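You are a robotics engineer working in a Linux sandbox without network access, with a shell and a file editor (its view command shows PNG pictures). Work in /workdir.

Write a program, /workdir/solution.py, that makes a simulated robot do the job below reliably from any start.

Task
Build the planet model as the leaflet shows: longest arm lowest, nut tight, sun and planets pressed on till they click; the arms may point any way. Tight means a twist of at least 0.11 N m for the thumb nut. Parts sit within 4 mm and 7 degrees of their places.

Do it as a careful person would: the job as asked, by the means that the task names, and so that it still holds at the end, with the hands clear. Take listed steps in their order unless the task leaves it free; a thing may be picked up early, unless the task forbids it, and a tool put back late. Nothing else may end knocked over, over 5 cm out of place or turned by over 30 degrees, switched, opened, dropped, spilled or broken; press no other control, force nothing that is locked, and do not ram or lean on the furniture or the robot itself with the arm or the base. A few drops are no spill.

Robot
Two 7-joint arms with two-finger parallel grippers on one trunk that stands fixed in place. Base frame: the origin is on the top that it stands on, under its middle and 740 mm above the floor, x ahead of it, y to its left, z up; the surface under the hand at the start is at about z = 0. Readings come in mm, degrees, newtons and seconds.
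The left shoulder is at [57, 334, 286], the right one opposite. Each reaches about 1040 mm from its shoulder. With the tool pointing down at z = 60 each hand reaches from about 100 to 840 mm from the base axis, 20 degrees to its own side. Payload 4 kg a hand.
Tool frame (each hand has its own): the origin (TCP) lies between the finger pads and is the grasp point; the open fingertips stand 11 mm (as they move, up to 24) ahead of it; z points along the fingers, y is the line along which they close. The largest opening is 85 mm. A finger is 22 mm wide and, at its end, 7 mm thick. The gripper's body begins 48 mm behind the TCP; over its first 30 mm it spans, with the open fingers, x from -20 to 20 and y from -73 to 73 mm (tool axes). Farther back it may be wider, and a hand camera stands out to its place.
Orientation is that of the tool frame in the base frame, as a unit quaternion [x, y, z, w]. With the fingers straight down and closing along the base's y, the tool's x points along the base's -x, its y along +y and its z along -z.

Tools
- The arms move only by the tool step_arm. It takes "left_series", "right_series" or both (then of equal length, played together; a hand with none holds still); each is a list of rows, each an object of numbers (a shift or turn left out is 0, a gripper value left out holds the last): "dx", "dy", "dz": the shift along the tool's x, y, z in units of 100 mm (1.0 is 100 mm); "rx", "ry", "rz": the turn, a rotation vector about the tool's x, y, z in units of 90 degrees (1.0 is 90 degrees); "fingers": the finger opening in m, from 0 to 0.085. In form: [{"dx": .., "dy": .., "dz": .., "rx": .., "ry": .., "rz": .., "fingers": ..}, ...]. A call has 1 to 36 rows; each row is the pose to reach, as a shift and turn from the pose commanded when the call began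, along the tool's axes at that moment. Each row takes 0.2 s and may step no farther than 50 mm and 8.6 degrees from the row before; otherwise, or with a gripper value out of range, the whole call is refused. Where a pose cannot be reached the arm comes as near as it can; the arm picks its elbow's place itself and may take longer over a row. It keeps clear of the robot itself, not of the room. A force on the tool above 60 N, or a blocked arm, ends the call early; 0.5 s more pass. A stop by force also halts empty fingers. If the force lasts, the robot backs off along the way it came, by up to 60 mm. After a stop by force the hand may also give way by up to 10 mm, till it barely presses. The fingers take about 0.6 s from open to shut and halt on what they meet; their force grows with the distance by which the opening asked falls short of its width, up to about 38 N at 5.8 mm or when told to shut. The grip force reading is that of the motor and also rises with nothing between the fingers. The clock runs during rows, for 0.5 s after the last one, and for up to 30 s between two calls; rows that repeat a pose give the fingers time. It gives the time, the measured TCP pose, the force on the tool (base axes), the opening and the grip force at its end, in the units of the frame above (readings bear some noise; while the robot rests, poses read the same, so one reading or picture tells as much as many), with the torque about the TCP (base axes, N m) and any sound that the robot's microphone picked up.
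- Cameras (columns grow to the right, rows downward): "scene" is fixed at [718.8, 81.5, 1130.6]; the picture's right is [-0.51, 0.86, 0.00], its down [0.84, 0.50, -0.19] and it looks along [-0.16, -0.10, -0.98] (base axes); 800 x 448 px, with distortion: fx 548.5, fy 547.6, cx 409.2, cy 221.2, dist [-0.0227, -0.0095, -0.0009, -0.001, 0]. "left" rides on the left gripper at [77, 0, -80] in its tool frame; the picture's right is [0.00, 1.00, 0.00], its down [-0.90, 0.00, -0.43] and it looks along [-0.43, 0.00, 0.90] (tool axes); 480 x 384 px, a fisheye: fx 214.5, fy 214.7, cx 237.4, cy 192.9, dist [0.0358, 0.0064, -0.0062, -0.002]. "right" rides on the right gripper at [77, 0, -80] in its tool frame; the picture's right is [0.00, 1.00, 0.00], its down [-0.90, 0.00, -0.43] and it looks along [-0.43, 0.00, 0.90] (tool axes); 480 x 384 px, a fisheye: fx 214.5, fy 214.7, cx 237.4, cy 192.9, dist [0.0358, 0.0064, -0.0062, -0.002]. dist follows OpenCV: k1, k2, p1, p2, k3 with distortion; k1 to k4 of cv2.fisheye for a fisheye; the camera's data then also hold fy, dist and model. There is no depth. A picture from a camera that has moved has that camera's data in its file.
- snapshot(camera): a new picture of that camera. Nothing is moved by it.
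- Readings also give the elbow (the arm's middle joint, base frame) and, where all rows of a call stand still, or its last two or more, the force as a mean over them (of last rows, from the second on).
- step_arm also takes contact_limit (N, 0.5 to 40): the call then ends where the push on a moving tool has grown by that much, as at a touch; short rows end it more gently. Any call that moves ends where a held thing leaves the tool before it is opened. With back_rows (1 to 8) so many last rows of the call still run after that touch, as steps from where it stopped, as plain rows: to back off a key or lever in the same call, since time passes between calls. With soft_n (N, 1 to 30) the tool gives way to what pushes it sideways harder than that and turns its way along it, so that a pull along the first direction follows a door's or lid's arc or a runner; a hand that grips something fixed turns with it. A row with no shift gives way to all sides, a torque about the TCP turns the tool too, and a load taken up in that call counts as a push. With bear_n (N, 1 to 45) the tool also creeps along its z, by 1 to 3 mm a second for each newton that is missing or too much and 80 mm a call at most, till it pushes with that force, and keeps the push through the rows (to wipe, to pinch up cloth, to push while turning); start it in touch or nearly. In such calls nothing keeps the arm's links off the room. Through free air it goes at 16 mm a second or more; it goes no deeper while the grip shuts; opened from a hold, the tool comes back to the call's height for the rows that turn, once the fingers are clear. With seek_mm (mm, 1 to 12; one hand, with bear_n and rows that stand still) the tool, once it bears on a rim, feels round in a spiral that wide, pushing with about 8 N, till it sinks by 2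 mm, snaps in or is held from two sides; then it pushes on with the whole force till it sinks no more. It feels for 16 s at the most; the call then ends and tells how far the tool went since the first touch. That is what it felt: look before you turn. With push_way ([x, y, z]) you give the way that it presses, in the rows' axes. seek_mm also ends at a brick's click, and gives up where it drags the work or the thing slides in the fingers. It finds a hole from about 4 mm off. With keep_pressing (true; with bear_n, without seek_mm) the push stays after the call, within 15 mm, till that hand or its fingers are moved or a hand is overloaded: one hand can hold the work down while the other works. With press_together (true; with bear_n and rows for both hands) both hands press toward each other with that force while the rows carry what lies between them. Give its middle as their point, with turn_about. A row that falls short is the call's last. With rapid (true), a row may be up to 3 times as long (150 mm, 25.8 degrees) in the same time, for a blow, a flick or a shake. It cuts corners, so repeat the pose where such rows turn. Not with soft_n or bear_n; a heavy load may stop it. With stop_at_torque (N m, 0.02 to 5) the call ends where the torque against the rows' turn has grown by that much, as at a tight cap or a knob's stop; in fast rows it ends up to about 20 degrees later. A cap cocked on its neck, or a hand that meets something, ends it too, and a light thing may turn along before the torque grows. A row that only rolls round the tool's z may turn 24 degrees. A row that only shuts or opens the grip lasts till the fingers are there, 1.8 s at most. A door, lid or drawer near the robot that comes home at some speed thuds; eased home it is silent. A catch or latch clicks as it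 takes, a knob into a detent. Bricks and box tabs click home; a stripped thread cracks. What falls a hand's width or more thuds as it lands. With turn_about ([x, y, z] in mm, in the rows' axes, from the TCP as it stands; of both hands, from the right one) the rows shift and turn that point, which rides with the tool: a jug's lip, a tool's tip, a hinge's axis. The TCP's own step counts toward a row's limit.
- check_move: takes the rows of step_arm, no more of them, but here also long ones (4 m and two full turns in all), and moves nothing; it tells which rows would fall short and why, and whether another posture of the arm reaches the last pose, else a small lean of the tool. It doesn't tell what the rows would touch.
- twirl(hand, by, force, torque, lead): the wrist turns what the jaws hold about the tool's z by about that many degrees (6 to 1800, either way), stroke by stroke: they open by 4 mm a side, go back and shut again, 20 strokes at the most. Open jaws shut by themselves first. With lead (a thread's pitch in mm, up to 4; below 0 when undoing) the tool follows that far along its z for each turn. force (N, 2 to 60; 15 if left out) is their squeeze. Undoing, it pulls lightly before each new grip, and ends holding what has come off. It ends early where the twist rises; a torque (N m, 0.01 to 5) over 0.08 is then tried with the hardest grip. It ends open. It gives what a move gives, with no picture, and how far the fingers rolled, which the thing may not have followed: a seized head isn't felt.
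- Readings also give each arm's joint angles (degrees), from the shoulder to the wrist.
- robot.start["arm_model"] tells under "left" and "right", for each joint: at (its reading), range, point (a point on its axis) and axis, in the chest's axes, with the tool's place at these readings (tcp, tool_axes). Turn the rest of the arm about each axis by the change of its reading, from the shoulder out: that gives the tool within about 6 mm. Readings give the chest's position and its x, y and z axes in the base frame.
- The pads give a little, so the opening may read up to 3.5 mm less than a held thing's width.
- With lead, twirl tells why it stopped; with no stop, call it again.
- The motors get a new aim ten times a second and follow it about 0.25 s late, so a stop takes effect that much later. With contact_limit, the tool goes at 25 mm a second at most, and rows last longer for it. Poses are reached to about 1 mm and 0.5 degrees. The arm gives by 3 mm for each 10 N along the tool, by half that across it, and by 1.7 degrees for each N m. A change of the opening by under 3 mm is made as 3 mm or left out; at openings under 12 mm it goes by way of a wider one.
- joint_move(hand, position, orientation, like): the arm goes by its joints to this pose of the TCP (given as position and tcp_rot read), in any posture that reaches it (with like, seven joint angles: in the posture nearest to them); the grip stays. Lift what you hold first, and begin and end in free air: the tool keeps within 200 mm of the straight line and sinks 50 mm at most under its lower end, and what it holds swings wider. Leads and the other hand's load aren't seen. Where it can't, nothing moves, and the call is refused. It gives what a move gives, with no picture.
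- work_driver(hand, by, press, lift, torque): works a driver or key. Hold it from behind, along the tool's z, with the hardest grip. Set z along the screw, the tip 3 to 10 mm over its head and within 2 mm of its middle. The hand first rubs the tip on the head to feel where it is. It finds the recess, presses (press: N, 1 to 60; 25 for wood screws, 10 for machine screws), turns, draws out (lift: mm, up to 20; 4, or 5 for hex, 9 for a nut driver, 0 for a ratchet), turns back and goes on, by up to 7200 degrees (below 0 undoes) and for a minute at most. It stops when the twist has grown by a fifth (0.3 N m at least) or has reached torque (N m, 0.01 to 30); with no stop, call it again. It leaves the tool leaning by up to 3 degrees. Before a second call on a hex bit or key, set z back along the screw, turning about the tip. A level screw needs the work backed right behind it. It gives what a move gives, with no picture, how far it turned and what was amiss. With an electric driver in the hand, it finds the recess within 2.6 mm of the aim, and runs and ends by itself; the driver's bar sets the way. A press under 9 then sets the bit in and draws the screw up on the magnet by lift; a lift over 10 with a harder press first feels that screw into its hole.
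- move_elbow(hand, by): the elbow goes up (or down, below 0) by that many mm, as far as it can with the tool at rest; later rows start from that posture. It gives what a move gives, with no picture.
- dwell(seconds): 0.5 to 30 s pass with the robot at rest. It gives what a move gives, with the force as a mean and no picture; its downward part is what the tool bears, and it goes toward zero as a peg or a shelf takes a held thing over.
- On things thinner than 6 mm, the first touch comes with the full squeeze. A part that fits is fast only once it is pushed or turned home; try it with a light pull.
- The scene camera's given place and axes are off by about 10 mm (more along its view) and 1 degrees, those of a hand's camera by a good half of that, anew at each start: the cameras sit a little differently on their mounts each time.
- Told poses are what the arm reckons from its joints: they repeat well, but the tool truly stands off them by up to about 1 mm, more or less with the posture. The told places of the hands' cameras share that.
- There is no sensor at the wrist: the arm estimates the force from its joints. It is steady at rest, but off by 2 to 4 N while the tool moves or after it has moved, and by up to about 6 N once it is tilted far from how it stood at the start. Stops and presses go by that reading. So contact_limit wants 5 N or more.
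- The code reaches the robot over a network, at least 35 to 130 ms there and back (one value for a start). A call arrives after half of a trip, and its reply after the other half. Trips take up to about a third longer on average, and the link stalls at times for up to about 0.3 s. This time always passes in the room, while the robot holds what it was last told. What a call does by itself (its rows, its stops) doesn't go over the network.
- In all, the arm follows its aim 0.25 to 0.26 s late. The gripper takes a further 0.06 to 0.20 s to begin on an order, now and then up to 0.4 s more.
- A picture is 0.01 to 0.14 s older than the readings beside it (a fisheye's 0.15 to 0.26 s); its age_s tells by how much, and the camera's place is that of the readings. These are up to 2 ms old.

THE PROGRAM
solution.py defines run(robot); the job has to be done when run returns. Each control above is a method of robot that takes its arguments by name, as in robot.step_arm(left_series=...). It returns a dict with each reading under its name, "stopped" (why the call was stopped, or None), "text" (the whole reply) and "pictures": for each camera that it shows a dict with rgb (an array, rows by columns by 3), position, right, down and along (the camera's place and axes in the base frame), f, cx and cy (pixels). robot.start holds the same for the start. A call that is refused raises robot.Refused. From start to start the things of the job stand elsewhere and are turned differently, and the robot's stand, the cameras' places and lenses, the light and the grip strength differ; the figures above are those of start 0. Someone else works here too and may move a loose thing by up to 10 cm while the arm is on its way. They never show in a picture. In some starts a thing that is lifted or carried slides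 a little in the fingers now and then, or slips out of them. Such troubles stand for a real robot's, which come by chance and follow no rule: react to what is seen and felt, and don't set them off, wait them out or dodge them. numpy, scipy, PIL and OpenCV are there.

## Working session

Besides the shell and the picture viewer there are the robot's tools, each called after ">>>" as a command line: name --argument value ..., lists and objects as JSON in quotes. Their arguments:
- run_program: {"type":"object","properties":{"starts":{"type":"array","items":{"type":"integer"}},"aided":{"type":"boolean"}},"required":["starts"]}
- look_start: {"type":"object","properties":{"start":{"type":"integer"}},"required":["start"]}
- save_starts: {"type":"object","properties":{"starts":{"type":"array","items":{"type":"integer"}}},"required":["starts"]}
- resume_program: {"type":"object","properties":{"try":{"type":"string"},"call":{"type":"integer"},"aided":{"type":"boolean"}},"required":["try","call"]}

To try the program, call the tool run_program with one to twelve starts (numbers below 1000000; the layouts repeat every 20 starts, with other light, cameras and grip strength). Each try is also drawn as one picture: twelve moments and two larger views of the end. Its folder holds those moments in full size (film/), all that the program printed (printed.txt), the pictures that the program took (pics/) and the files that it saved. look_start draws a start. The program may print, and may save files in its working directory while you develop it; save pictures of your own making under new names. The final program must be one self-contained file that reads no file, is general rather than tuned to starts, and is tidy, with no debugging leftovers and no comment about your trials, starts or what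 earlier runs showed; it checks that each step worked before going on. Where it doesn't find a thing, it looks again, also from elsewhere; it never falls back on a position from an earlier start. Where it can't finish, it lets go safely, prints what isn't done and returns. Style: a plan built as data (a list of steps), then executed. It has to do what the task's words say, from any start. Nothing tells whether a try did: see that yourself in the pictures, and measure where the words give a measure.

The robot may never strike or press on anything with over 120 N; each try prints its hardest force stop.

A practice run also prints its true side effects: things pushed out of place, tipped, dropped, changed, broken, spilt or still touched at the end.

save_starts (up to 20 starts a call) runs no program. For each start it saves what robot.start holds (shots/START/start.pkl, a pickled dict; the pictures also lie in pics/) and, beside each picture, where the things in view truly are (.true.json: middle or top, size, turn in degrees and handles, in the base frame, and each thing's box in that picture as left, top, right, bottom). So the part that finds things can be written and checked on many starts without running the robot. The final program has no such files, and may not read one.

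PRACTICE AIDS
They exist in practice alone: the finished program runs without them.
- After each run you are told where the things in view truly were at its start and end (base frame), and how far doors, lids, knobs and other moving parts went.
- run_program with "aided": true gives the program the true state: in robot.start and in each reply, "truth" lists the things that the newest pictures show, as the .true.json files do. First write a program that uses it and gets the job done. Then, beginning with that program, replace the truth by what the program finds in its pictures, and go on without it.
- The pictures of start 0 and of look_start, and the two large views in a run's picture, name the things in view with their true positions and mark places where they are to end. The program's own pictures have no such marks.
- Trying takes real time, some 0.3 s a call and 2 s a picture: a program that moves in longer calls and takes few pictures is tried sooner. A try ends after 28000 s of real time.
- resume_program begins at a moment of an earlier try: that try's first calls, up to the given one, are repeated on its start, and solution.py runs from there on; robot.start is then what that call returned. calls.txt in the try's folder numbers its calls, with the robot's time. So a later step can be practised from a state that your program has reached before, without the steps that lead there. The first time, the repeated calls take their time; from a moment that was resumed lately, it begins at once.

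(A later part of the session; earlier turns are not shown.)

```bash
cd /workdir/dev; cat p6_model.py
```

```text
# ---------------------------------------------------------------- the model's parts, and finding them

HUB_RADIUS, HUB_HEIGHT, BAR_WIDTH = 25.0, 9.1, 12.0
COLLAR_SEAT = FIRST_SEAT + 8 * HUB_HEIGHT + 6.0
NUT_SEAT, THREAD_LENGTH, THREAD_PITCH = COLLAR_SEAT + 13.0, 6.0, 1.0
GRIP_PITCHES = (0, -10, 10, -20, 20, -32, 32, -45, 45, 60)
PLAN_STEP = 1.5
CLEAR_CONTRAST = (0.35, 0.15, 0.2)


class Plan:
    """The table and the board, or else the dial, seen from above at several heights, without the things that are known."""

    def __init__(self, views, room, known, middle, reach, dial=None):
        self.views = [view.without(np.concatenate([known, room.leaflet_filling()])) for view in views]
        self.bench, middle = room.bench, room.bench.to_local(middle)[:2]
        self.low = np.maximum(middle - reach, np.maximum(room.table[0], -room.board[:2] - 260) - 30)
        self.grid = plan_grid(room.bench, self.low, np.minimum(middle + reach, room.table[1] + 30), PLAN_STEP, 0.0)
        self.grid[..., 2] = room.floor_height(self.grid)
        local = room.bench.to_local(self.grid)[..., :2]
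        off_board = (np.abs(local) - room.board[:2]).max(-1)
        self.likely = ((local > room.table[0]) & (local < room.table[1])).all(-1) * np.interp(off_board, (140, 200), (1.0, 0.6))
        self.free, self.pictures = (room.wall_distance(self.grid) > 0).astype(np.uint8), {}
        if dial is not None:
            self.grid[..., 2] = DIAL_TOP
            self.likely = 0.8 * (np.linalg.norm(self.grid[..., :2] - dial[:2], axis=-1) < DIAL_RADIUS)

    def pixels(self, points):
        return (self.bench.to_local(points)[..., :2] - self.low)[..., ::-1] / PLAN_STEP

    def tones(self, height):
        if height not in self.pictures:
            self.pictures[height] = plan_picture(self.views, self.grid + UP * height, 330)
        return np.where(self.free[..., None], self.pictures[height], np.float32("nan"))

    def peaks(self, score, least, apart):
        """The places where a score is at its highest, best first."""
        score = disc(score, 0, 0.2 * apart) * self.likely
        highest = score == ndimage.maximum_filter(score, 2 * int(apart / PLAN_STEP) + 1)
        cells = np.argwhere(highest & (score > least))
        return sorted(((score[tuple(cell)], self.grid[tuple(cell)]) for cell in cells), key=lambda peak: -peak[0])

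    def pegs(self):
        """Small things that stand on the mat, as balls."""
        tones = self.tones(4)
        middle, round_it = seen_mean(tones, 0, 2), seen_mean(tones, 6.5, 9.5)
        score = contrast(middle, round_it) * np.isfinite(middle[..., 0]) * disc(likeness(tones, (-0.15, 0, 0), (0.5, 0.08, 0.08)), 6.5, 9.5) ** 3
        return np.reshape([[*(spot + UP * 4), 4.0] for _, spot in self.peaks(score, 0.4, 6) if spot[2] > 0], (-1, 4))

    def take_out(self, part):
        for ball in part.filling():
            cv2.circle(self.free, whole_numbers(self.pixels(ball[:3])), round(ball[3] / PLAN_STEP + 1), 0, -1)


def disc(image, inner, outer):
    return ring_mean(image, inner / PLAN_STEP, outer / PLAN_STEP)


def seen_mean(tones, inner, outer):
    seen = disc(np.isfinite(tones).astype(np.float32), inner, outer)
    return disc(np.nan_to_num(tones), inner, outer) / np.where(seen > 0.4, seen, np.float32("nan"))


def all_round(image, distance):
    """Twelve copies of a plan's picture, shifted this far in all directions."""
    return [np.roll(image, shift, (0, 1)) for shift in whole_numbers(circle(np.zeros(3), UP, distance / PLAN_STEP, 12)[0][:, :2])]


def contrast(a, b):
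    """From 0 for equal tones towards 1 for clearly different ones."""
    return np.tanh(np.nan_to_num(np.linalg.norm((a - b) / CLEAR_CONTRAST, axis=-1), nan=0.6))


def ring_filling(radius, size, count):
    return np.column_stack([circle(np.zeros(3), UP, radius, count)[0], np.full(count, size)])


def seen_share(views, points, tone, spread):
    """How much these points have a tone in the views, and the share of them that is visible."""
    tones = np.concatenate([view.tones(points(view.eye)) for view in views])
    visible = np.isfinite(tones[:, 0])
    return likeness(tones, tone, spread).sum() / max(visible.sum(), 1), visible.mean()


class Part:
    """A piece of the model. Its frame lies in the middle of its body, with z along its hole."""

    hole, leeway, least_sure = 0.0, (4, 4, 3, 0.01, 0.01, 0.01), 0.27
    leeway_in_hand = (0.5, 0.15, 0.7, 0.01, 0.01, 0.01)

    def __init__(self, name, radius, half_height, tone, spread):
        self.name, self.radius, self.half_height, self.tone, self.spread = name, radius, half_height, tone, spread
        self.balls, self.depth = np.array([[0, 0, 0, radius]]), min(half_height - 1.5, 9.0)
        self.pose = self.last_seen = self.holder = self.grip = self.taken = self.width = None
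        self.mounted = self.clicked = self.stood_upright = False
        self.not_at, self.poor_grips = [], []

    def filling(self, pose=None):
        """Balls (x, y, z, radius) that fill the part."""
        return np.column_stack([(pose or self.pose).to_world(self.balls[:, :3]), self.balls[:, 3]])

    def colour(self, views, pose):
        """How much of the part's colour is at a pose, and how much of that place the views show."""
        return seen_share(views, lambda eye: circle(pose.p, eye - pose.p, 0.55 * self.radius, 16)[0], self.tone, self.spread)

    def shows_at(self, views, pose):
        colour, seen = self.colour(views, pose)
        return seen > 0.15 and colour > 0.25

    def match(self, plan):
        """How much each place of the plan has this part's colour and hole, and differs from all that is round it."""
        tones = plan.tones(min((9, 13, 24), key=lambda height: abs(height - self.half_height * (2 if self.hole else 1))))
        body = (self.hole and self.hole + 1.5, 0.8 * self.radius)
        inside, near = seen_mean(tones, *body), seen_mean(tones, 0, 2)
        apart = np.sort([contrast(beside, inside) for beside in all_round(near, self.radius + 3.5)], 0)[1:4].mean(0)
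        blurred = 0.85 * likeness(tones, 0.65 * np.array(self.tone), self.spread) * (self.radius < 10)
        score = disc(np.maximum(likeness(tones, self.tone, self.spread), blurred), *body) * apart
        return score * np.clip(0.6 + 0.6 * np.nan_to_num(inside - near)[..., 0], 0.6, 1) if self.hole else score

    def candidates(self, plan):
        return [(score, Pose(spot + UP * self.half_height)) for score, spot in plan.peaks(self.match(plan), 0.2, self.radius)]

    def ways_to_lie(self, pose):
        return [pose]

    def fit_once(self, views, pose, reaches):
        return fit_pose(views, self.outline, pose, self.leeway, reaches)

    def fit(self, views, pose):
        """The part's pose from its outline, beginning with each way in which it may lie there."""
        best, chosen = 0.0, pose
        for guess in self.ways_to_lie(pose):
            fitted, quality = self.fit_once(views, guess, (6, 4, 2.5))
            if quality > best + 0.02:
                best, chosen = quality, fitted
            if best > 0.85:
                break
        return self.fit_once(views, chosen, (2.5, 1.5))

    def search(self, plan):
        """The likeliest pose in a plan, or None; the place where the part was seen last counts for more."""
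        sure, chosen = self.least_sure, None
        candidates = [(score * (1.4 if self.last_seen is not None and norm(rough.p - self.last_seen) < 12 else 1), rough)
                      for score, rough in self.candidates(plan) if all(norm(rough.p - spot) > 10 for spot in self.not_at)]
        for score, rough in sorted(candidates, key=lambda entry: -entry[0])[:6]:
            if score > sure:
                pose, quality = self.fit(best_views(plan.views, rough.p, 3), rough)
                if score * quality > sure:
                    sure, chosen = score * quality, pose
        return chosen

    def fit_in_hand(self, view):
        """Correct how the part sits between the fingers: near where it was taken, unless it has slid."""
        guess, spread = view.tool @ Pose(self.taken, self.grip.R), np.r_[self.leeway_in_hand, 30 / self.radius]
        pose, quality = fit_pose([view], self.outline, guess, spread, (5, 3, 2, 1.5), view.tool.R)
        if quality < 0.55 or norm(pose.p - guess.p) > 1.3:
            tries = [fit_pose([view], self.outline, guess.shifted(view.tool.R[:, 2] * slid), spread * (2.5, 1, 4, 1, 1, 1, 1),
                              (7, 4, 2.5, 1.5), view.tool.R) for slid in (0, 5)]
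            pose, quality = max(tries + [(pose, quality - 0.03)], key=lambda entry: entry[1])
            if quality > 0.3:
                self.taken = view.tool.to_local(pose.p)
        if quality > 0.3:
            self.grip = view.tool.inverse() @ pose
        return quality

    def hole_axes(self):
        return [self.pose.R[:, 2]]

    def grips(self):
        """Ways to take the part as (cost, the tool's pose, width): across its hole, and as nearly along it as can be."""
        for axis in self.hole_axes():
            for yaw, pitch in itertools.product([*range(0, 360, 15), bearing(axis), bearing(-axis)], GRIP_PITCHES):
                R = tool_axes(yaw, pitch)
                left_over = angle_between(axis, -R[:, 2]) + 60 * abs(axis @ R[:, 1])
                for depth, offset in itertools.product(sorted({self.depth, 3.5, 1.0}), (0, -3, 3, -6, 6)):
                    tcp = self.pose.p - R @ [offset, 0, tip_reach(2 * self.radius) - depth]
                    cost = left_over + 0.25 * abs(pitch) + 0.25 * offset ** 2 + 1.5 * (self.depth - depth) + 20 * (depth < 3)
                    yield cost, Pose(tcp, R), 2 * self.radius


class Ball(Part):
    """The socket opens towards -z."""

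    def __init__(self, name, radius, tone, spread, socket=2.3, pin_depth=6.0):
        super().__init__(name, radius, radius - 0.3, tone, spread)
        self.body, self.socket, self.pin_depth = radius, socket, pin_depth

    @property
    def rise(self):
        """How high the mounted ball's middle is over the top of its pin."""
        return self.half_height - self.pin_depth

    def outline(self, eye):
        return sphere_outline(np.zeros(3), self.radius, eye)

    def middle_from_below(self, view, guess):
        """Where the other hand's camera sees the held ball; the two hands disagree by a few millimetres."""
        def body(eye):
            return sphere_outline(np.zeros(3), self.body, eye)

        starts = [guess, *circle(guess, view.eye - guess, 2.5, 6)[0]]
        fits = [fit_pose([view.uncovered()], body, Pose(start), (2, 2, 2, 0.01, 0.01, 0.01), (6, 4, 3, 2)) for start in starts]
        return max(fits, key=lambda fit: fit[1])[0].p

    def find_socket(self, views, middle):
        """The direction from the ball's middle to a dark spot of the socket's size, or None where none is seen."""
        number = np.arange(1500) + 0.5
        height, angle = 1 - number / 750, number * math.pi * (3 - math.sqrt(5))
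        directions = np.column_stack([np.sqrt(1 - height ** 2) * np.cos(angle), np.sqrt(1 - height ** 2) * np.sin(angle), height])
        sunk = self.body - (1.8 if self.holder else 0.5)
        apart = np.arccos(np.clip(directions @ directions.T, -1, 1)) * sunk / self.socket
        spot, round_it, points = apart < 0.75, (apart > 1.3) & (apart < 2.0), middle + sunk * directions
        darkness, weights = np.zeros(len(points)), np.full(len(points), 0.05)
        for view in views:
            facing = (unit(view.eye - points) * directions).sum(1)
            light = (view.uncovered() if self.holder else view).tones(points)[:, 0]
            seen = np.isfinite(light) & (facing > 0.25)
            inside, outside = (area @ np.where(seen, light, 0) / np.maximum(area @ seen.astype(float), 1) for area in (spot, round_it))
            weight = facing.clip(0) ** 2 * (spot @ seen.astype(float) > 0.7 * spot.sum(1))
            darkness, weights = darkness + weight * (outside - inside), weights + weight
        darkness /= weights
        if darkness.max() < (0.75 if self.holder else 0.4):
            return None
        return unit(((darkness - 0.7 * darkness.max()).clip(0) * (apart[darkness.argmax()] < 1.5)) @ directions)


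class RingedBall(Ball):
    """Saturn: the radius is that of the ring."""

    leeway = (4, 4, 3, 10, 10, 0.01)

    def __init__(self, name, radius, tone, spread):
        super().__init__(name, radius, tone, spread)
        self.body, self.half_height = 12.0, 11.7
        self.balls = np.concatenate([[[0, 0, 0, self.body]], ring_filling(radius - 2.5, 2.5, 24)])

    def outline(self, eye):
        rim = arc(np.zeros(3), UP, self.radius, eye, 180 if abs(unit(eye)[2]) > 0.65 else 135, 48)
        return joined(rim, arc(np.zeros(3), eye, self.body, UP * eye[2] + 1e-3, 75, 16))

    def ways_to_lie(self, pose):
        return [pose] + [Pose(pose.p, turn(25 * heading(angle))) for angle in range(0, 360, 60)]


class Ring(Part):
    hole, leeway, least_sure = 4.5, (4, 4, 3, 12, 12, 12), 0.13
    leeway_in_hand = (0.6, 0.15, 0.8, 0.5, 4, 0.01)

    def __init__(self, name, radius, half_height, seat, tone, spread):
        super().__init__(name, radius, half_height, tone, spread)
        self.seat, self.balls = seat, ring_filling(radius - half_height + 1, half_height, 10)

    def outline(self, eye):
        return drum_outline(self.radius, self.half_height, self.hole, eye)

    def match(self, plan):
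        """A ring's rim may melt into its shadow; its hole, darker than all round it, tells it as well."""
        tones = plan.tones(13)
        light = np.nan_to_num(seen_mean(tones, 0, 2)[..., 0], nan=0.0)
        darker = np.sort(all_round(light, self.hole + 3), 0)[1] - light
        colour = disc(likeness(tones, self.tone, self.spread), self.hole + 1.5, 0.8 * self.radius)
        return np.maximum(super().match(plan), colour * np.clip(darker / 0.4, 0, 1))

    def ways_to_lie(self, pose):
        leaning = [Pose(pose.p + UP * 2, turn(30 * heading(angle))) for angle in range(0, 360, 45)]
        on_edge = [Pose(pose.p + UP * (self.radius - self.half_height), turn(90 * heading(angle))) for angle in range(0, 180, 30)]
        return [pose] + leaning + on_edge

    def fit_once(self, views, pose, reaches):
        """A flat ring stays flat. The fit counts for less if it leans, or if the hole would have to show dark and doesn't."""
        flat, dark = pose.R[2, 2] > 0.9999, []
        pose, quality = fit_pose(views, self.outline, pose, Part.leeway if flat else self.leeway, reaches)
        for view in views:
            facing = unit(pose.to_local(view.eye))[2]
            face = pose.to_world(UP * math.copysign(self.half_height, facing))
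            hole, rim = (view.tones(circle(face, pose.R[:, 2], radius, 12)[0])[:, 0].mean() for radius in (2, 7.5))
            dark.append(np.clip((rim - hole) / 0.4, 0, 1) if abs(facing) > 0.4 else 0.6)
        return pose, quality * (0.5 + 0.5 * np.mean(np.nan_to_num(dark, nan=0.6))) * (1.0 if flat else 0.88)

    def shows_at(self, views, pose):
        return super().shows_at(views, pose) and fit_pose(views, self.outline, pose, (1, 1, 1.5, 0.01, 0.01, 0.01), (3, 2, 1.5))[1] > 0.44

    def hole_axes(self):
        return [axis for axis in (self.pose.R[:, 2], -self.pose.R[:, 2]) if axis[2] > -0.3]


class Arm(Part):
    """The bar runs along x; at its end the riser carries the pin for the planet."""

    hole, leeway, least_sure = 4.5, (4, 4, 4, 8, 8, 4), 0.18
    leeway_in_hand = (0.7, 0.5, 1.0, 2, 5, 2)

    def __init__(self, name, level, reach, tone, spread):
        super().__init__(name, HUB_RADIUS, HUB_HEIGHT / 2, (0.1, 0.25, -0.76), (0.7, 0.08, 0.15))
        self.reach, self.bar_tone, self.bar_spread = reach, tone, spread
        self.seat = FIRST_SEAT + (level + 0.5) * HUB_HEIGHT
        self.pin = np.array([reach, 0, PIN_TOP - self.seat])
        bar = [(x, y, 0, 3) for x in np.arange(reach + 3, HUB_RADIUS, -5) for y in (-3, 3)]
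        riser = [(reach, 0, z, 3) for z in np.arange(self.pin[2] - 3, 3, -4)]
        self.balls = np.concatenate([ring_filling(20.5, 4.5, 22), ring_filling(12, 4.5, 10), bar, riser])

    def bar_outline(self, eye, start):
        end = self.reach + 5
        return joined(*(line((start, y, z), (end, y, z), int(min(end - start, 100) / 3))
                        for y in (-6, 6) for z in [-2.5 if eye[1] * y > 36 else 2.5]))

    def outline(self, eye):
        return joined(drum_outline(HUB_RADIUS - 0.25, self.half_height - 0.3, self.hole, eye), self.bar_outline(eye, HUB_RADIUS + 3))

    def pin_outline(self, eye):
        """The pin, the riser and the bar's end, counted from the pin's top."""
        foot, cap, root = -UP * 6, -UP * 2, -UP * min(self.pin[2] - 4, 50)
        points, directions = self.bar_outline(eye + self.pin, max(HUB_RADIUS + 3, self.reach - 30))
        return joined(rod_outline(root, foot, 3, eye, int(norm(root - foot) / 3)), rod_outline(foot + UP, cap, 2, eye, 4),
                      arc(cap, eye - cap, 2, UP, 80, 12), (points - self.pin, directions))

    def shows_at(self, views, pose):
        bar = pose.to_world(line((HUB_RADIUS + 3, 0, 2.5), (self.reach + 4, 0, 2.5), 30)[0])
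        colour, seen = seen_share(views, lambda eye: bar, self.bar_tone, self.bar_spread)
        return seen > 0.15 and colour > 0.25

    def ways_to_lie(self, pose):
        return [pose] + [Pose(at_height(pose.p, height), turn(14 * heading(angle)) @ pose.R)
                         for height in (11, 19) for angle in range(0, 360, 90)]

    def bar_scores(self, tones_at, hub):
        """For each whole degree of heading, how much a bar of this arm's colour stands out there."""
        lines = np.array([[(x, y, 0) for x in np.linspace(HUB_RADIUS + 4, self.reach + 4, 30)] for y in (-3, 3, -10, 10)])
        seen = tones_at(hub + np.array([lines @ turn(UP * angle).T for angle in range(360)]))
        edges = likeness(seen[:, :2], self.bar_tone, self.bar_spread) * contrast(seen[:, :2], seen[:, 2:]) ** 2
        return np.sqrt(edges.mean(-1).prod(1))

    def candidates(self, plan):
        """Brass hubs, each with the headings in which this arm's bar may leave it."""
        tones, found = seen_mean(plan.tones(9), 0, 1), []
        for score, spot in plan.peaks(self.match(plan), 0.25, HUB_RADIUS):
            bar = self.bar_scores(lambda points: sample(tones, plan.pixels(points), np.nan), spot)
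            for angle in np.flatnonzero((bar == ndimage.maximum_filter1d(bar, 31, mode="wrap")) & (bar > 0.15)):
                found.append((score * bar[angle], Pose(spot + UP * self.half_height, turn(UP * angle))))
        return sorted(found, key=lambda entry: -entry[0])

    def grips(self):
        """By the bar with the camera over the hub, or by the hub's rim; the tool follows the arm's tilt if it can."""
        tilt = rotvec_of(turn_onto(self.pose.R[:, 2], UP))
        post = self.pose.to_world(line((0, 0, 0), UP * (POST_TOP - self.seat), 25)[0])
        places = [(abs(x - 47) / 2, (x, 0, 0), 180, BAR_WIDTH) for x in (47, 40, 55, 70) if x < self.reach - 24]
        places += [(self.reach / 4 + abs(yaw) / 15, (0, 0, 0), yaw, 2 * HUB_RADIUS) for yaw in range(-180, 180, 15)]
        leans = [(level, 0) for level in (0, 0.5, 1)[:1 + 2 * (norm(tilt) > 2)]] + [(0, pitch) for pitch in (12, -12, 24, -24)]
        for (cost, place, yaw, width), (level, pitch), depth in itertools.product(places, leans, (3.5, 2.5, 1.5)):
            R = turn(level * tilt) @ self.pose.R @ tool_axes(yaw, pitch)
            tip = self.pose.to_world(place) + self.pose.R[:, 2] * (11 * math.sin(math.radians(abs(pitch))) - depth)
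            tool, boxes = Pose(tip - R[:, 2] * tip_reach(width), R), gripper_boxes(width)
            meets_post = box_distance(tool.to_local(post)[:, None], boxes[:, :3], boxes[:, 3:]).min() < 7.5
            yield cost + level * norm(tilt) + 1.5 * abs(pitch) + 8 * (3.5 - depth) + 60 * meets_post, tool, width


def model_parts():
    """All parts by name, the easiest to tell first."""
    planets = {  # radius, its pin's distance from the post, tone, spread of the tone
        "Neptune": (10.3, 205, (-0.1, 0.14, 0.68), (0.7, 0.15, 0.2)),
        "Uranus": (10.3, 181, (0.1, -0.64, 0.0), (0.7, 0.2, 0.12)),
        "Saturn": (19.8, 150, (0.2, 0.21, -0.68), (0.7, 0.08, 0.2)),
        "Jupiter": (15.3, 116, (0.1, 0.53, -0.47), (0.7, 0.12, 0.15)),
        "Mars": (7.8, 92, (-0.2, 0.83, -0.08), (0.7, 0.25, 0.15)),
        "Earth": (9.3, 73, (-0.15, -0.44, 0.35), (0.7, 0.2, 0.4)),
        "Venus": (8.6, 54, (0.55, 0.07, -0.04), (0.45, 0.08, 0.1)),
        "Mercury": (7.3, 36, (-0.55, 0.31, -0.24), (0.5, 0.08, 0.11))}
    parts = [Arm(f"{name} arm", level, *planet[1:]) for level, (name, planet) in enumerate(planets.items())]
    parts += [Ball("sun", 24.0, (0.1, 0.35, -1.05), (0.7, 0.18, 0.25), socket=4.0, pin_depth=13.0)]
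    parts += [(RingedBall if name == "Saturn" else Ball)(name, planet[0], *planet[2:]) for name, planet in planets.items()]
    parts[-1:-1] = [Ring("collar", 10.8, 6.0, COLLAR_SEAT, (-0.05, 0.24, -0.68), (0.7, 0.08, 0.16)),
                    Ring("nut", 13.6, 7.0, NUT_SEAT + THREAD_LENGTH, (-0.7, 0.03, 0.02), (0.5, 0.07, 0.08))]
    return {part.name: part for part in parts}
```

```bash
cd /workdir/dev; cat p7_shop.py
```

```text
# ---------------------------------------------------------------- moving about without touching anything

CARRY_HEIGHT = 200.0


def viewing_pose(target, distance, axes, back=10.0, aside=0.0):
    """The tool's pose that shows a point at this distance from the camera, back degrees towards the fingers."""
    ahead = np.array([77 - distance * math.sin(math.radians(back)), aside, distance * math.cos(math.radians(back)) - 80])
    return Pose(target - axes @ ahead, axes)


class Workshop:
    """The two hands and all that is known about the things around them."""

    def __init__(self, robot):
        readings = {name: value for name, value in robot.start.items() if name.startswith(("left_", "right_"))}
        self.robot, self.hands = robot, [Hand(robot, side, readings) for side in ("left", "right")]
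        self.room = self.post = None
        self.parts, self.pegs, self.parked = model_parts(), np.zeros((0, 4)), {}

    def other(self, hand):
        return self.hands[hand is self.hands[0]]

    def nearer_hands(self, point):
        return sorted(self.hands, key=lambda hand: -point[1] * hand.links.column[1])

    def held_by(self, hand):
        return [part for part in self.parts.values() if part.holder is hand]

    def obstacles(self, without=()):
        """Balls (x, y, z, radius) that fill the post, the pegs and all parts that are not held."""
        post = [[*at_height(self.post, z), 4.5] for z in np.arange(POST_TOP - 4, FIRST_SEAT, -5)]
        parts = [part.filling() for part in self.parts.values() if part.pose and not part.holder and part not in without]
        return np.concatenate([post, self.pegs] + parts)

    def ground_distance(self, points):
        from_post = np.linalg.norm(points[..., :2] - self.post[:2], axis=-1)
        dial = np.maximum(from_post - DIAL_RADIUS - 1, points[..., 2] - np.where(from_post < 28, FIRST_SEAT, DIAL_TOP))
        return np.minimum(self.room.floor_distance(points), dial)

    def gripper_room(self, pose, gap, obstacles):
        """The room that the gripper has at a pose beyond what it needs; the pads need least."""
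        boxes = gripper_boxes(gap)
        needed = np.array([1.0] * 4 + [4.0] * 4 + [4.5] * 7)
        corners = pose.to_world(box_points(boxes))
        room = min((self.ground_distance(corners).min(1) - needed + 0.4).min(),
                   (self.room.wall_distance(corners).min(1) - needed - 8).min())
        near = obstacles[np.linalg.norm(obstacles[:, :3] - pose.p + 150 * pose.R[:, 2], axis=1) < 250]
        if len(near):
            gaps = box_distance(pose.to_local(near[:, :3])[:, None], boxes[:, :3], boxes[:, 3:]) - near[:, 3:]
            room = min(room, (gaps - needed).min())
        return room

    def arm_room(self, hand, pose, mind_other=True):
        """The degrees or millimetres that the arm has to spare at a pose; below zero it cannot be there."""
        q = hand.links.solve(pose)
        if q is None:
            return -99.0
        links = hand.links.middle_line(q)
        room = min(hand.links.slack(q) - 3, self.room.wall_distance(links[:-5]).min() - 75, links[:-5, 2].min() - 90)
        if mind_other and self.other(hand) in self.parked:
            room = min(room, np.linalg.norm(links[:, None] - self.parked[self.other(hand)][1], axis=-1).min() - 140)
        return room

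    def load_room(self, balls, obstacles):
        """The room that a part with this filling would have."""
        between = np.linalg.norm(balls[:, None, :3] - obstacles[:, :3], axis=-1) - obstacles[:, 3]
        nearest = [between.min(1), self.ground_distance(balls[:, :3]), self.room.wall_distance(balls[:, :3]) - 8]
        return (np.minimum.reduce(nearest) - balls[:, 3]).min()

    def room_at(self, hand, pose, obstacles, gap=None):
        loads = [self.load_room(part.filling(pose @ part.grip), obstacles) for part in self.held_by(hand)]
        return min([self.gripper_room(pose, hand.gap if gap is None else gap, obstacles)] + loads)

    def can_stay(self, hand, pose, gap=None, room=8):
        return self.arm_room(hand, pose) > 2 and self.room_at(hand, pose, self.obstacles(), gap) > room

    def is_free(self, hand, way, gap, mind_other=True):
        """Close to things, the hand may only go straight up and down or along its fingers."""
        obstacles, start = self.obstacles(), hand.pose
        least = min(-3, self.arm_room(hand, start, mind_other) - 3)
        for goal in way:
            shift, poses = goal.p - start.p, hand.between(start, goal, 12)
            straight = min(norm(shift[:2]), norm((shift @ goal.R)[:2])) < 4 and turned(goal.R, start.R) < 6
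            ends = min(self.room_at(hand, end, obstacles, gap) for end in (start, goal))
            needed = np.clip(ends - 1.5, -np.inf if straight else 5, 12)
            if (any(self.arm_room(hand, pose, mind_other) < least for pose in poses[::-3])
                    or any(self.room_at(hand, pose, obstacles, gap) < needed for pose in poses)):
                return False
            start = goal
        return True

    def ways(self, hand, goal):
        """Lists of poses that lead to a goal: straight, by way of more and more height, and by way of the post."""
        yield [goal]
        start, heights = hand.pose, (130, CARRY_HEIGHT, 260, 330, 420)
        for detour, height, back_first, back_last in itertools.product((False, True), heights, (0, 60), (0, 60, 100)):
            first, last = backed(start, back_first), backed(goal, back_last)
            up, down = (Pose(at_height(end.p, max(end.p[2], height)), end.R) for end in (first, last))
            over_post = Pose(at_height(self.post, height), tool_axes(self.outward(hand, self.post)))
            way = [first, up] + [over_post] * detour + [down] * (back_last < 100) + [last]
            yield [pose for pose, before in zip(way, [start] + way)
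                   if all(norm(pose.p - twin.p) + turned(pose.R, twin.R) > 1 for twin in (before, goal))] + [goal]

    def way_to(self, hand, goal, gap=None, mind_other=True):
        return next((way for way in self.ways(hand, goal) if self.is_free(hand, way, max(hand.gap, gap or 0), mind_other)), None)

    def elbow_leeway(self, hand, way):
        """How far the elbow may swing out on a way without coming near a wall or straightening the wrist."""
        postures = [q for q in map(hand.links.solve, [hand.pose] + hand.path(way)) if q is not None]
        from_walls = [self.room.wall_distance(hand.links.forward(q)[1][3]) - 85 for q in postures]
        from_flipping = [5 * (q[5] - 10) for q in postures if q[5] * math.cos(math.radians(q[4])) < 12]
        return min(from_walls + from_flipping + [160.0])

    def travel(self, hand, goal, gap=None, mind_other=True):
        if mind_other:
            self.park(self.other(hand))
        way = self.way_to(hand, goal, gap, mind_other)
        if not way:
            raise Trouble(f"the {hand.side} hand has no free way to {goal.p.round()}")
        hand.move(*way, gap=gap, leeway=self.elbow_leeway(hand, way))

    def park_at(self, hand, pose):
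        """Set where a hand waits while the other one works."""
        self.parked[hand] = pose, hand.links.middle_line(hand.links.solve(pose))

    @contextlib.contextmanager
    def parked_at(self, hand, pose):
        usual = self.parked[hand]
        self.park_at(hand, pose)
        try:
            yield
        finally:
            self.parked[hand] = usual

    def park(self, hand):
        pose = self.parked[hand][0]
        if norm(pose.p - hand.pose.p) > 10:
            self.travel(hand, pose, mind_other=False)

    def outward(self, hand, point):
        """The yaw at which the camera faces away from the shoulder and the last joint is at its middle."""
        return bearing(point - hand.links.column)

    def look_at(self, point, distance, hands=None, yaw=None, aside=0.0):
        """A list with a view of a point from above, by the first hand and pose that can give it; or an empty one."""
        for pitch, farther, swing in itertools.product((0, 20, 40, -20), (0, 40, 100), (0, 45, -45, 90, -90, 140, -140)):
            for hand in hands or self.nearer_hands(point):
                axes = tool_axes((self.outward(hand, point) if yaw is None else yaw) + swing, pitch)
                pose, gap = viewing_pose(point, distance + farther, axes, aside=aside), None if self.held_by(hand) else 85
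                if self.can_stay(hand, pose, gap) and self.way_to(hand, pose, gap):
                    self.travel(hand, pose, gap)
                    return [hand.look()]
        return []

    def choose_parking(self):
        for hand in self.hands:
            angles = np.sign(hand.links.column[1]) * np.array([30, 15, 0])
            poses = (Pose(hand.links.column + 320 * heading(angle) + UP * 440, tool_axes(angle)) for angle in angles)
            self.park_at(hand, next((pose for pose in poses if self.can_stay(hand, pose, 85)), hand.pose))

    def find_room(self):
        """Find the model's base, the board and the leaflet, and turn both cameras outward."""
        views = [View(hand, self.robot.start["pictures"][hand.side]) for hand in self.hands]
        for hand in self.hands:
            hand.swing_to(Pose(at_height(hand.pose.p, 350), tool_axes(self.outward(hand, hand.pose.p))))
            views.append(hand.look())
        self.post = find_dial(views)
        if self.post is None:
            raise Trouble("the model's base is not to be seen")
        for hand in self.hands:
            balance_colours(hand, [view for view in views if view.hand is hand], self.post)
        self.room = Room(views, self.post, [hand.links.column for hand in self.hands] + [np.zeros(3)])
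        self.choose_parking()
        return views

    def calibrate(self, hand):
        """Look at the dial from several sides to learn how this hand's camera truly sits."""
        views, dial = [], self.post + UP * DIAL_TOP
        for yaw, pitch, distance, back, aside in ((70, 0, 260, 10, 0), (0, 0, 260, 15, -110), (0, 0, 200, 0, 0),
                                                  (0, 0, 260, 15, 110), (0, 25, 260, 15, 0), (-70, 0, 340, 10, 0),
                                                  (-70, 0, 210, 5, 0)):
            pose = viewing_pose(dial, distance, tool_axes(self.outward(hand, dial) + yaw, pitch), back, aside)
            if self.can_stay(hand, pose) and self.way_to(hand, pose):
                self.travel(hand, pose)
                views.append(hand.look())
        self.post = fit_mount(hand, views)
        balance_colours(hand, views, self.post)
        return views

    def survey(self, hand, distance=290.0, rows=5):
        """Views of the board and the table round it, on this hand's side."""
        depth, length, _ = self.room.board
        spots = [(x, y) for number, y in enumerate(np.linspace(-length - 70, length + 30, rows))
                 for x in (-depth - 30, depth - 60)[::1 if number % 2 else -1]]
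        points = [self.room.bench.to_world([x, y, 0]) for x, y in spots]
        points = [point for point in points if self.nearer_hands(point)[0] is hand]
        return [view for point in points[::1 if hand.side == "left" else -1] for view in self.look_at(point, distance)]
```

```bash
cd /workdir/dev; cat p8_skills.py
```

```text
# ---------------------------------------------------------------- finding, taking and turning over parts

OPENING = 16.0
MOST_LEAN = 47.0
GOOD_GRASP = 25.0


Grasp = collections.namedtuple("Grasp", "cost hand pose width")


class NoRoom(Trouble):
    """Other things keep the gripper from a part."""


class Handling(Workshop):
    def loose_parts(self):
        return [part for part in self.parts.values() if not part.mounted and not part.holder]

    def base_filling(self, radius):
        spots = [(x, y) for x, y in itertools.product(range(-80, 81, 8), repeat=2) if math.hypot(x, y) < radius - 5]
        return np.array([[*(self.post + (x, y, DIAL_TOP - 8)), 8.0] for x, y in spots])

    def ground(self, part):
        """A part cannot lie deeper than on the dial, the mat or the table."""
        on_dial = norm((part.pose.p - self.post)[:2]) < DIAL_RADIUS - 8
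        lowest = (DIAL_TOP if on_dial else self.room.floor_height(part.pose.p, -8)) + part.half_height
        part.pose = part.pose.shifted(UP * max(0.0, lowest - part.pose.p[2]))

    def search_plan(self, plan, parts):
        for part in parts:
            part.pose = part.search(plan)
            if part.pose:
                self.ground(part)
                plan.take_out(part)

    def find(self, views, wanted, middle, reach):
        """Search the views for these loose parts, within reach of a point; those not found become unknown."""
        for part in wanted:
            part.last_seen, part.pose = part.pose.p if part.pose else part.last_seen, None
        self.pegs = self.pegs[np.abs(self.room.bench.to_local(self.pegs[:, :3]) - self.room.bench.to_local(middle)).max(1) > reach / 2]
        for arms in (True, False):
            plan = Plan(views, self.room, np.concatenate([self.obstacles(), self.base_filling(DIAL_RADIUS)]), middle, reach)
            self.search_plan(plan, [part for part in wanted if isinstance(part, Arm) == arms])
        pegs = plan.pegs()
        self.pegs = np.concatenate([self.pegs, pegs[np.linalg.norm(pegs[:, :2] - middle[:2], axis=1) < 0.7 * reach]])
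        missing = [part for part in wanted if not part.pose]
        if missing and norm(middle - self.post) < reach + DIAL_RADIUS:
            known = np.concatenate([self.obstacles(), self.base_filling(HUB_RADIUS + 5)])
            self.search_plan(Plan(views, self.room, known, self.post, 2 * DIAL_RADIUS, self.post), missing)

    def take_stock(self):
        """Calibrate both cameras, look over the whole table and find every part."""
        views = self.find_room()
        for hand in self.hands:
            views += self.calibrate(hand) + self.survey(hand)
        self.room = Room(views, self.post, self.room.columns)
        self.find(views, self.loose_parts(), self.post, 1400)

    def is_gone(self, views, part):
        others = self.obstacles(without=[part])
        colour, seen = part.colour([view.without(others) for view in views], part.pose)
        return seen > 0.5 and colour < 0.2

    def review(self, views, part, middle, reach=170.0):
        """Find a part anew, and with it any neighbour that is no longer where it was."""
        moved = [other for other in self.loose_parts()
                 if other is part or not other.pose or norm(other.pose.p - middle) < reach and self.is_gone(views, other)]
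        self.find(views, moved, middle, reach)

    def search_for(self, part):
        """Look for a lost part round where it was, and then all over the table and from all sides under the model."""
        if part.last_seen is not None:
            views = [view for aside in (-70, 70) for view in self.look_at(at_height(part.last_seen, 0), 300, aside=aside)]
            self.review(views, part, part.last_seen, 260)
        for distance, rows in ((290, 5), (220, 8)):
            if not part.pose:
                views = [view for hand in self.hands for view in self.survey(hand, distance, rows)]
                views += [view for angle in range(distance, distance + 360, 90) for view in self.look_at(self.post + 70 * heading(angle), distance)]
                self.review(views, part, self.post, 1400)
        if not part.pose:
            part.not_at.clear()
            raise Trouble(f"{part.name} is nowhere to be seen")

    def locate(self, part):
        """Measure from close by how a loose part lies; returns the views."""
        for _ in range(4):
            if not part.pose:
                self.search_for(part)
            before, grasp = part.pose, self.choose_grasp(part, rough=True)
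            hands, yaw = ([grasp.hand], yaw_of(grasp.pose.R)) if grasp else (None, None)
            views = [view for aside in (-50, 50) for view in self.look_at(before.p, 165, hands, yaw, aside) or self.look_at(before.p, 165)]
            self.review(views, part, before.p)
            if part.pose and norm(part.pose.p - before.p) < 25:
                if isinstance(part, Ball):
                    self.orient_ball(part, views, before)
                return views
            part.not_at.append(before.p)
        raise Trouble(f"{part.name} is not where it seemed to be")

    def orient_ball(self, ball, views, before):
        """A socket that does not show from above points downward: as it did before, or straight down."""
        others = self.obstacles(without=[ball])
        socket = ball.find_socket([view.without(others) for view in views], ball.pose.p)
        if socket is not None:
            ball.pose = Pose(ball.pose.p, turn_onto(-UP, socket))
        elif not isinstance(ball, RingedBall):
            axis = before.R[:, 2] if before.R[2, 2] < 0.93 else UP
            ball.pose = Pose(ball.pose.p, turn_onto(UP, unit(at_height(axis, max(axis[2], 0.45)))))

    def pin_of(self, part):
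        """The top of the pin or post that a part goes on."""
        arm = self.parts.get(f"{part.name} arm")
        return arm.pose.to_world(arm.pin) if arm else at_height(self.post, POST_TOP)

    def reach_over(self, hand, point):
        """The room that an arm has with its tool pointing down at a point."""
        return self.arm_room(hand, Pose(point + UP * 25, tool_axes(self.outward(hand, point))))

    def choose_grasp(self, part, rough=False, ignoring=()):
        """The best way to take a part that the gripper has room for, or None."""
        others, everything = self.obstacles(without=[part, *ignoring]), self.obstacles(without=ignoring)
        handicap = {hand: 6 * rank + 50 * (self.reach_over(hand, self.pin_of(part)) < 7)
                    for rank, hand in enumerate(self.nearer_hands(part.pose.p))}
        best, chosen = np.inf, None
        for cost, pose, width in sorted(part.grips(), key=lambda grip: grip[0]):
            if cost >= best or rough and best < GOOD_GRASP:
                break
            cost += 25 * sum(turned(pose.R, poor.R) < 25 and norm((pose.p - poor.p)[:2]) < 12 for poor in part.poor_grips)
            tight = pose.shifted(UP * 3 * rough)
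            if cost >= best or min(self.gripper_room(tight, width, others), self.gripper_room(tight, width + OPENING, everything)) < 0:
                continue
            cost += 3 * max(0, 6 - self.gripper_room(pose.shifted(UP * 6), width + OPENING, others))
            for hand in self.hands:
                total = cost + handicap[hand] + (turned(pose.R, hand.pose.R) if norm(hand.pose.p - pose.p) < 200 else 180) / 30
                if total < best:
                    slack = min(self.arm_room(hand, backed(pose, by)) for by in (0, 45, 145))
                    total += max(0, 25 - slack) / 3
                    if slack > 2 and total < best and min(self.gripper_room(backed(pose, by), width + OPENING, everything) for by in (15, 30, 45)) > 0:
                        best, chosen = total, Grasp(total, hand, pose, width)
        return chosen

    def pick(self, part):
        views = self.locate(part)
        grasp = self.choose_grasp(part)
        if not grasp:
            self.pegs = self.pegs[np.linalg.norm(self.pegs[:, :3] - part.pose.p, axis=1) > 60]
            grasp = self.choose_grasp(part)
        if not grasp:
            raise NoRoom(f"there is no room to take {part.name}")
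        _, hand, pose, width = grasp
        part.poor_grips.append(pose)
        self.travel(hand, backed(pose, 45), width + OPENING)
        view, planned = hand.look(), part.pose
        if self.is_gone([view], part):
            part.last_seen, part.pose, part.poor_grips = planned.p, None, []
            raise Trouble(f"{part.name} has been moved")
        others = self.obstacles(without=[part])
        part.pose = part.fit_once([seen.without(others) for seen in views + [view]], planned, (2.5, 1.5))[0]
        pose = pose.shifted(at_height(part.pose.p - planned.p, 0))
        if isinstance(part, Ball) and angle_between(part.pose.R[:, 2], UP) < 5:
            part.pose = Pose(part.pose.p)
        hand.move(backed(pose, 22))
        touched = hand.feel(pose, 7)["stopped"]
        if touched and norm(hand.pose.p - pose.p) > 2.5:
            hand.move(backed(pose, 45))
            raise Trouble(f"the fingers met something beside {part.name}")
        hand.settle(backed(hand.pose, 0.7) if touched else pose, 0.7)
        hand.fingers(0)
        if not width - 3.8 < hand.gap < width + 1.8:
            held = hand.gap
            hand.fingers(width + OPENING)
            hand.move(backed(pose, 45))
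            part.not_at += [part.pose.p] * (held < 9)
            raise Trouble(f"the fingers shut to {held:.0f} mm instead of holding {part.name}")
        part.holder, part.width, part.grip = hand, hand.gap, hand.pose.inverse() @ part.pose
        part.grip.p[1] *= isinstance(part, Arm) and width == BAR_WIDTH
        part.taken, part.stood_upright = part.grip.p, part.pose.R[2, 2] > 0.985
        part.not_at.clear()
        self.lift(hand)
        part.poor_grips.clear()

    def lift(self, hand, by=45.0):
        """Straight up if that is free, else back along the fingers."""
        ways = [[hand.pose.shifted(UP * by)], [hand.pose.shifted(UP * 2), backed(hand.pose, by).shifted(UP * 2)]]
        hand.move(*next((way for way in ways if self.is_free(hand, way, hand.gap)), ways[1]))
        self.check_hold(hand)

    def check_hold(self, hand):
        for part in self.held_by(hand):
            if hand.gap < part.width - 3.0:
                part.last_seen, part.pose, part.holder = hand.pose.p, None, None
                raise Trouble(f"{part.name} slipped out of the fingers")

    def let_go(self, part, resting, opening=OPENING):
        """Open a little so that the part comes to rest between the fingers, then further, and draw back."""
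        hand = part.holder
        part.pose, part.holder = resting, None
        hand.fingers(max(part.width + 4, 12), 4)
        hand.fingers(part.width + opening)
        self.lift(hand)

    def showing_poses(self, ball):
        """Poses in which the hands face each other, with a held ball before the free hand's camera."""
        holder, viewer = ball.holder, self.other(ball.holder)
        side, obstacles = np.sign(holder.links.column[1]), self.obstacles()
        for y, x, height in itertools.product((0, -80, 80), (450, 510, 390, 570), (250, 310, 370)):
            frame = Pose((x, y, height), turn([0, 25, 0]))
            looking, axes = frame @ Pose((0, side * 60, 0), tool_axes(side * 90, 90)), frame.R @ tool_axes(-side * 90, 80)
            showing = Pose(looking.to_world([62, 0, -15 + 2 * max(0, ball.radius - 12)]) - axes @ ball.grip.p, axes)
            if (all(self.arm_room(hand, pose, False) > 8 and self.room_at(hand, pose, obstacles, gap) > 15
                    for hand, pose, gap in ((holder, showing, None), (viewer, looking, 85), (viewer, backed(looking, 110), 85)))
                    and self.way_to(holder, showing) and self.way_to(viewer, backed(looking, 110), 85, False)):
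                return showing, looking
        raise Trouble(f"there is no room to look under {ball.name}")

    def inspect_socket(self, ball):
        """Show a held ball to the other hand's camera, to see which way its socket points."""
        holder, viewer = ball.holder, self.other(ball.holder)
        showing, looking = self.showing_poses(ball)
        self.travel(holder, showing)
        ball.fit_in_hand(holder.look())
        self.travel(viewer, backed(looking, 110), 85, mind_other=False)
        viewer.move(looking)
        view = viewer.look()
        viewer.move(backed(looking, 110))
        self.check_hold(holder)
        socket = ball.find_socket([view], ball.middle_from_below(view, (holder.pose @ ball.grip).p))
        if socket is None:
            axis = ball.grip.R[:, 2]
            ball.grip, ball.stood_upright = Pose(ball.grip.p, turn_onto(UP, unit(at_height(axis + [1e-3, 0, 0], max(axis[2], 0.0))))), False
        elif angle_between(socket @ holder.pose.R, -ball.grip.R[:, 2]) > 16 or not ball.stood_upright:
            ball.grip, ball.stood_upright = Pose(ball.grip.p, turn_onto(-UP, socket @ holder.pose.R)), False

    def righted(self, part):
        """The tool's axes and height that leave a held part on the mat as nearly upright as the fingers allow."""
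        axis = part.grip.R[:, 2] * (np.sign(-part.grip.R[2, 2]) if isinstance(part, Ring) else 1)
        righting = rotvec_of(turn_onto(axis, -UP))
        may_fall = 3.5 if norm(righting) > 45 or not isinstance(part, Ball) else -0.4
        for share in np.linspace(min(1, 50 / (norm(righting) + 1e-6)), 0, 20):
            R = POINTING_DOWN @ turn(share * righting)
            balls = part.filling(Pose(np.zeros(3), R) @ part.grip)
            lowest_part, lowest_finger = (balls[:, 2] - balls[:, 3]).min(), (box_points(gripper_boxes(part.width + 4)) @ R.T)[..., 2].min()
            if lowest_part - lowest_finger < may_fall:
                break
        height = BOARD_TOP - min(lowest_part + 0.3, lowest_finger - 0.6)
        return R, height, height + lowest_part - BOARD_TOP

    def roomy_spots(self, hand):
        """Spots of the mat, first those that are free all round, handy for both hands and near this one."""
        spots = plan_grid(self.room.bench, 35 - self.room.board[:2], self.room.board[:2] - 35, 35, BOARD_TOP).reshape(-1, 3)
        obstacles = self.obstacles()
        apart = np.linalg.norm(spots[:, None, :2] - obstacles[:, :2], axis=-1)
        roomy = np.minimum.reduce([apart.min(1) * 3, apart[:, obstacles[:, 2] > 20].min(1), self.room.wall_distance(spots) - 40,
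                                   np.linalg.norm(spots - self.post, axis=1) - DIAL_RADIUS])
        awkward = sum((np.abs(np.linalg.norm(spots - either.links.column, axis=1) - 510) - 130).clip(0) for either in self.hands)
        merit = roomy.clip(max=110) - awkward / 5 - np.linalg.norm(spots - hand.pose.p, axis=1) / 25
        return spots[np.argsort(-merit - 999 * (roomy > 30))][:50]

    def regrasp_cost(self, part, pose):
        """How good the next grasp of a held part would be if it lay at this pose."""
        held = part.holder
        part.holder, part.pose = None, pose
        grasp = self.choose_grasp(part)
        part.holder = held
        return grasp.cost if grasp else 999.0

    def set_down(self, part):
        """Put a held part on the mat, more upright than it was, where it can be taken better."""
        hand, obstacles = part.holder, self.obstacles()
        R, height, fall = self.righted(part)
        choices = []
        for spot, yaw in itertools.product(self.roomy_spots(hand), (0, 180, 90, -90, 45, -45, 135, -135)):
            axes = turn(UP * (self.outward(hand, spot) + yaw)) @ R
            pose = Pose(at_height(spot - axes @ part.grip.p, height), axes)
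            if (sum(spot is choice[1] for choice in choices) < 3 and self.arm_room(hand, pose) > 8
                    and self.room_at(hand, pose.shifted(UP * 6), obstacles, part.width + OPENING) > 4
                    and self.can_stay(hand, pose.shifted(UP * 30), room=15) and self.way_to(hand, pose.shifted(UP * 15))):
                choices.append((self.regrasp_cost(part, (pose @ part.grip).shifted(-UP * fall)), spot, pose))
                if choices[-1][0] < GOOD_GRASP + 3 * len(choices) or len(choices) > 20:
                    break
        if not choices:
            raise Trouble(f"there is no room to put {part.name} down")
        pose = min(choices, key=lambda choice: choice[0])[2]
        self.travel(hand, pose.shifted(UP * 15))
        hand.move(pose.shifted(UP * 5))
        hand.feel(pose, 6, 1.5)
        self.let_go(part, (hand.pose @ part.grip).shifted(-UP * fall))
```

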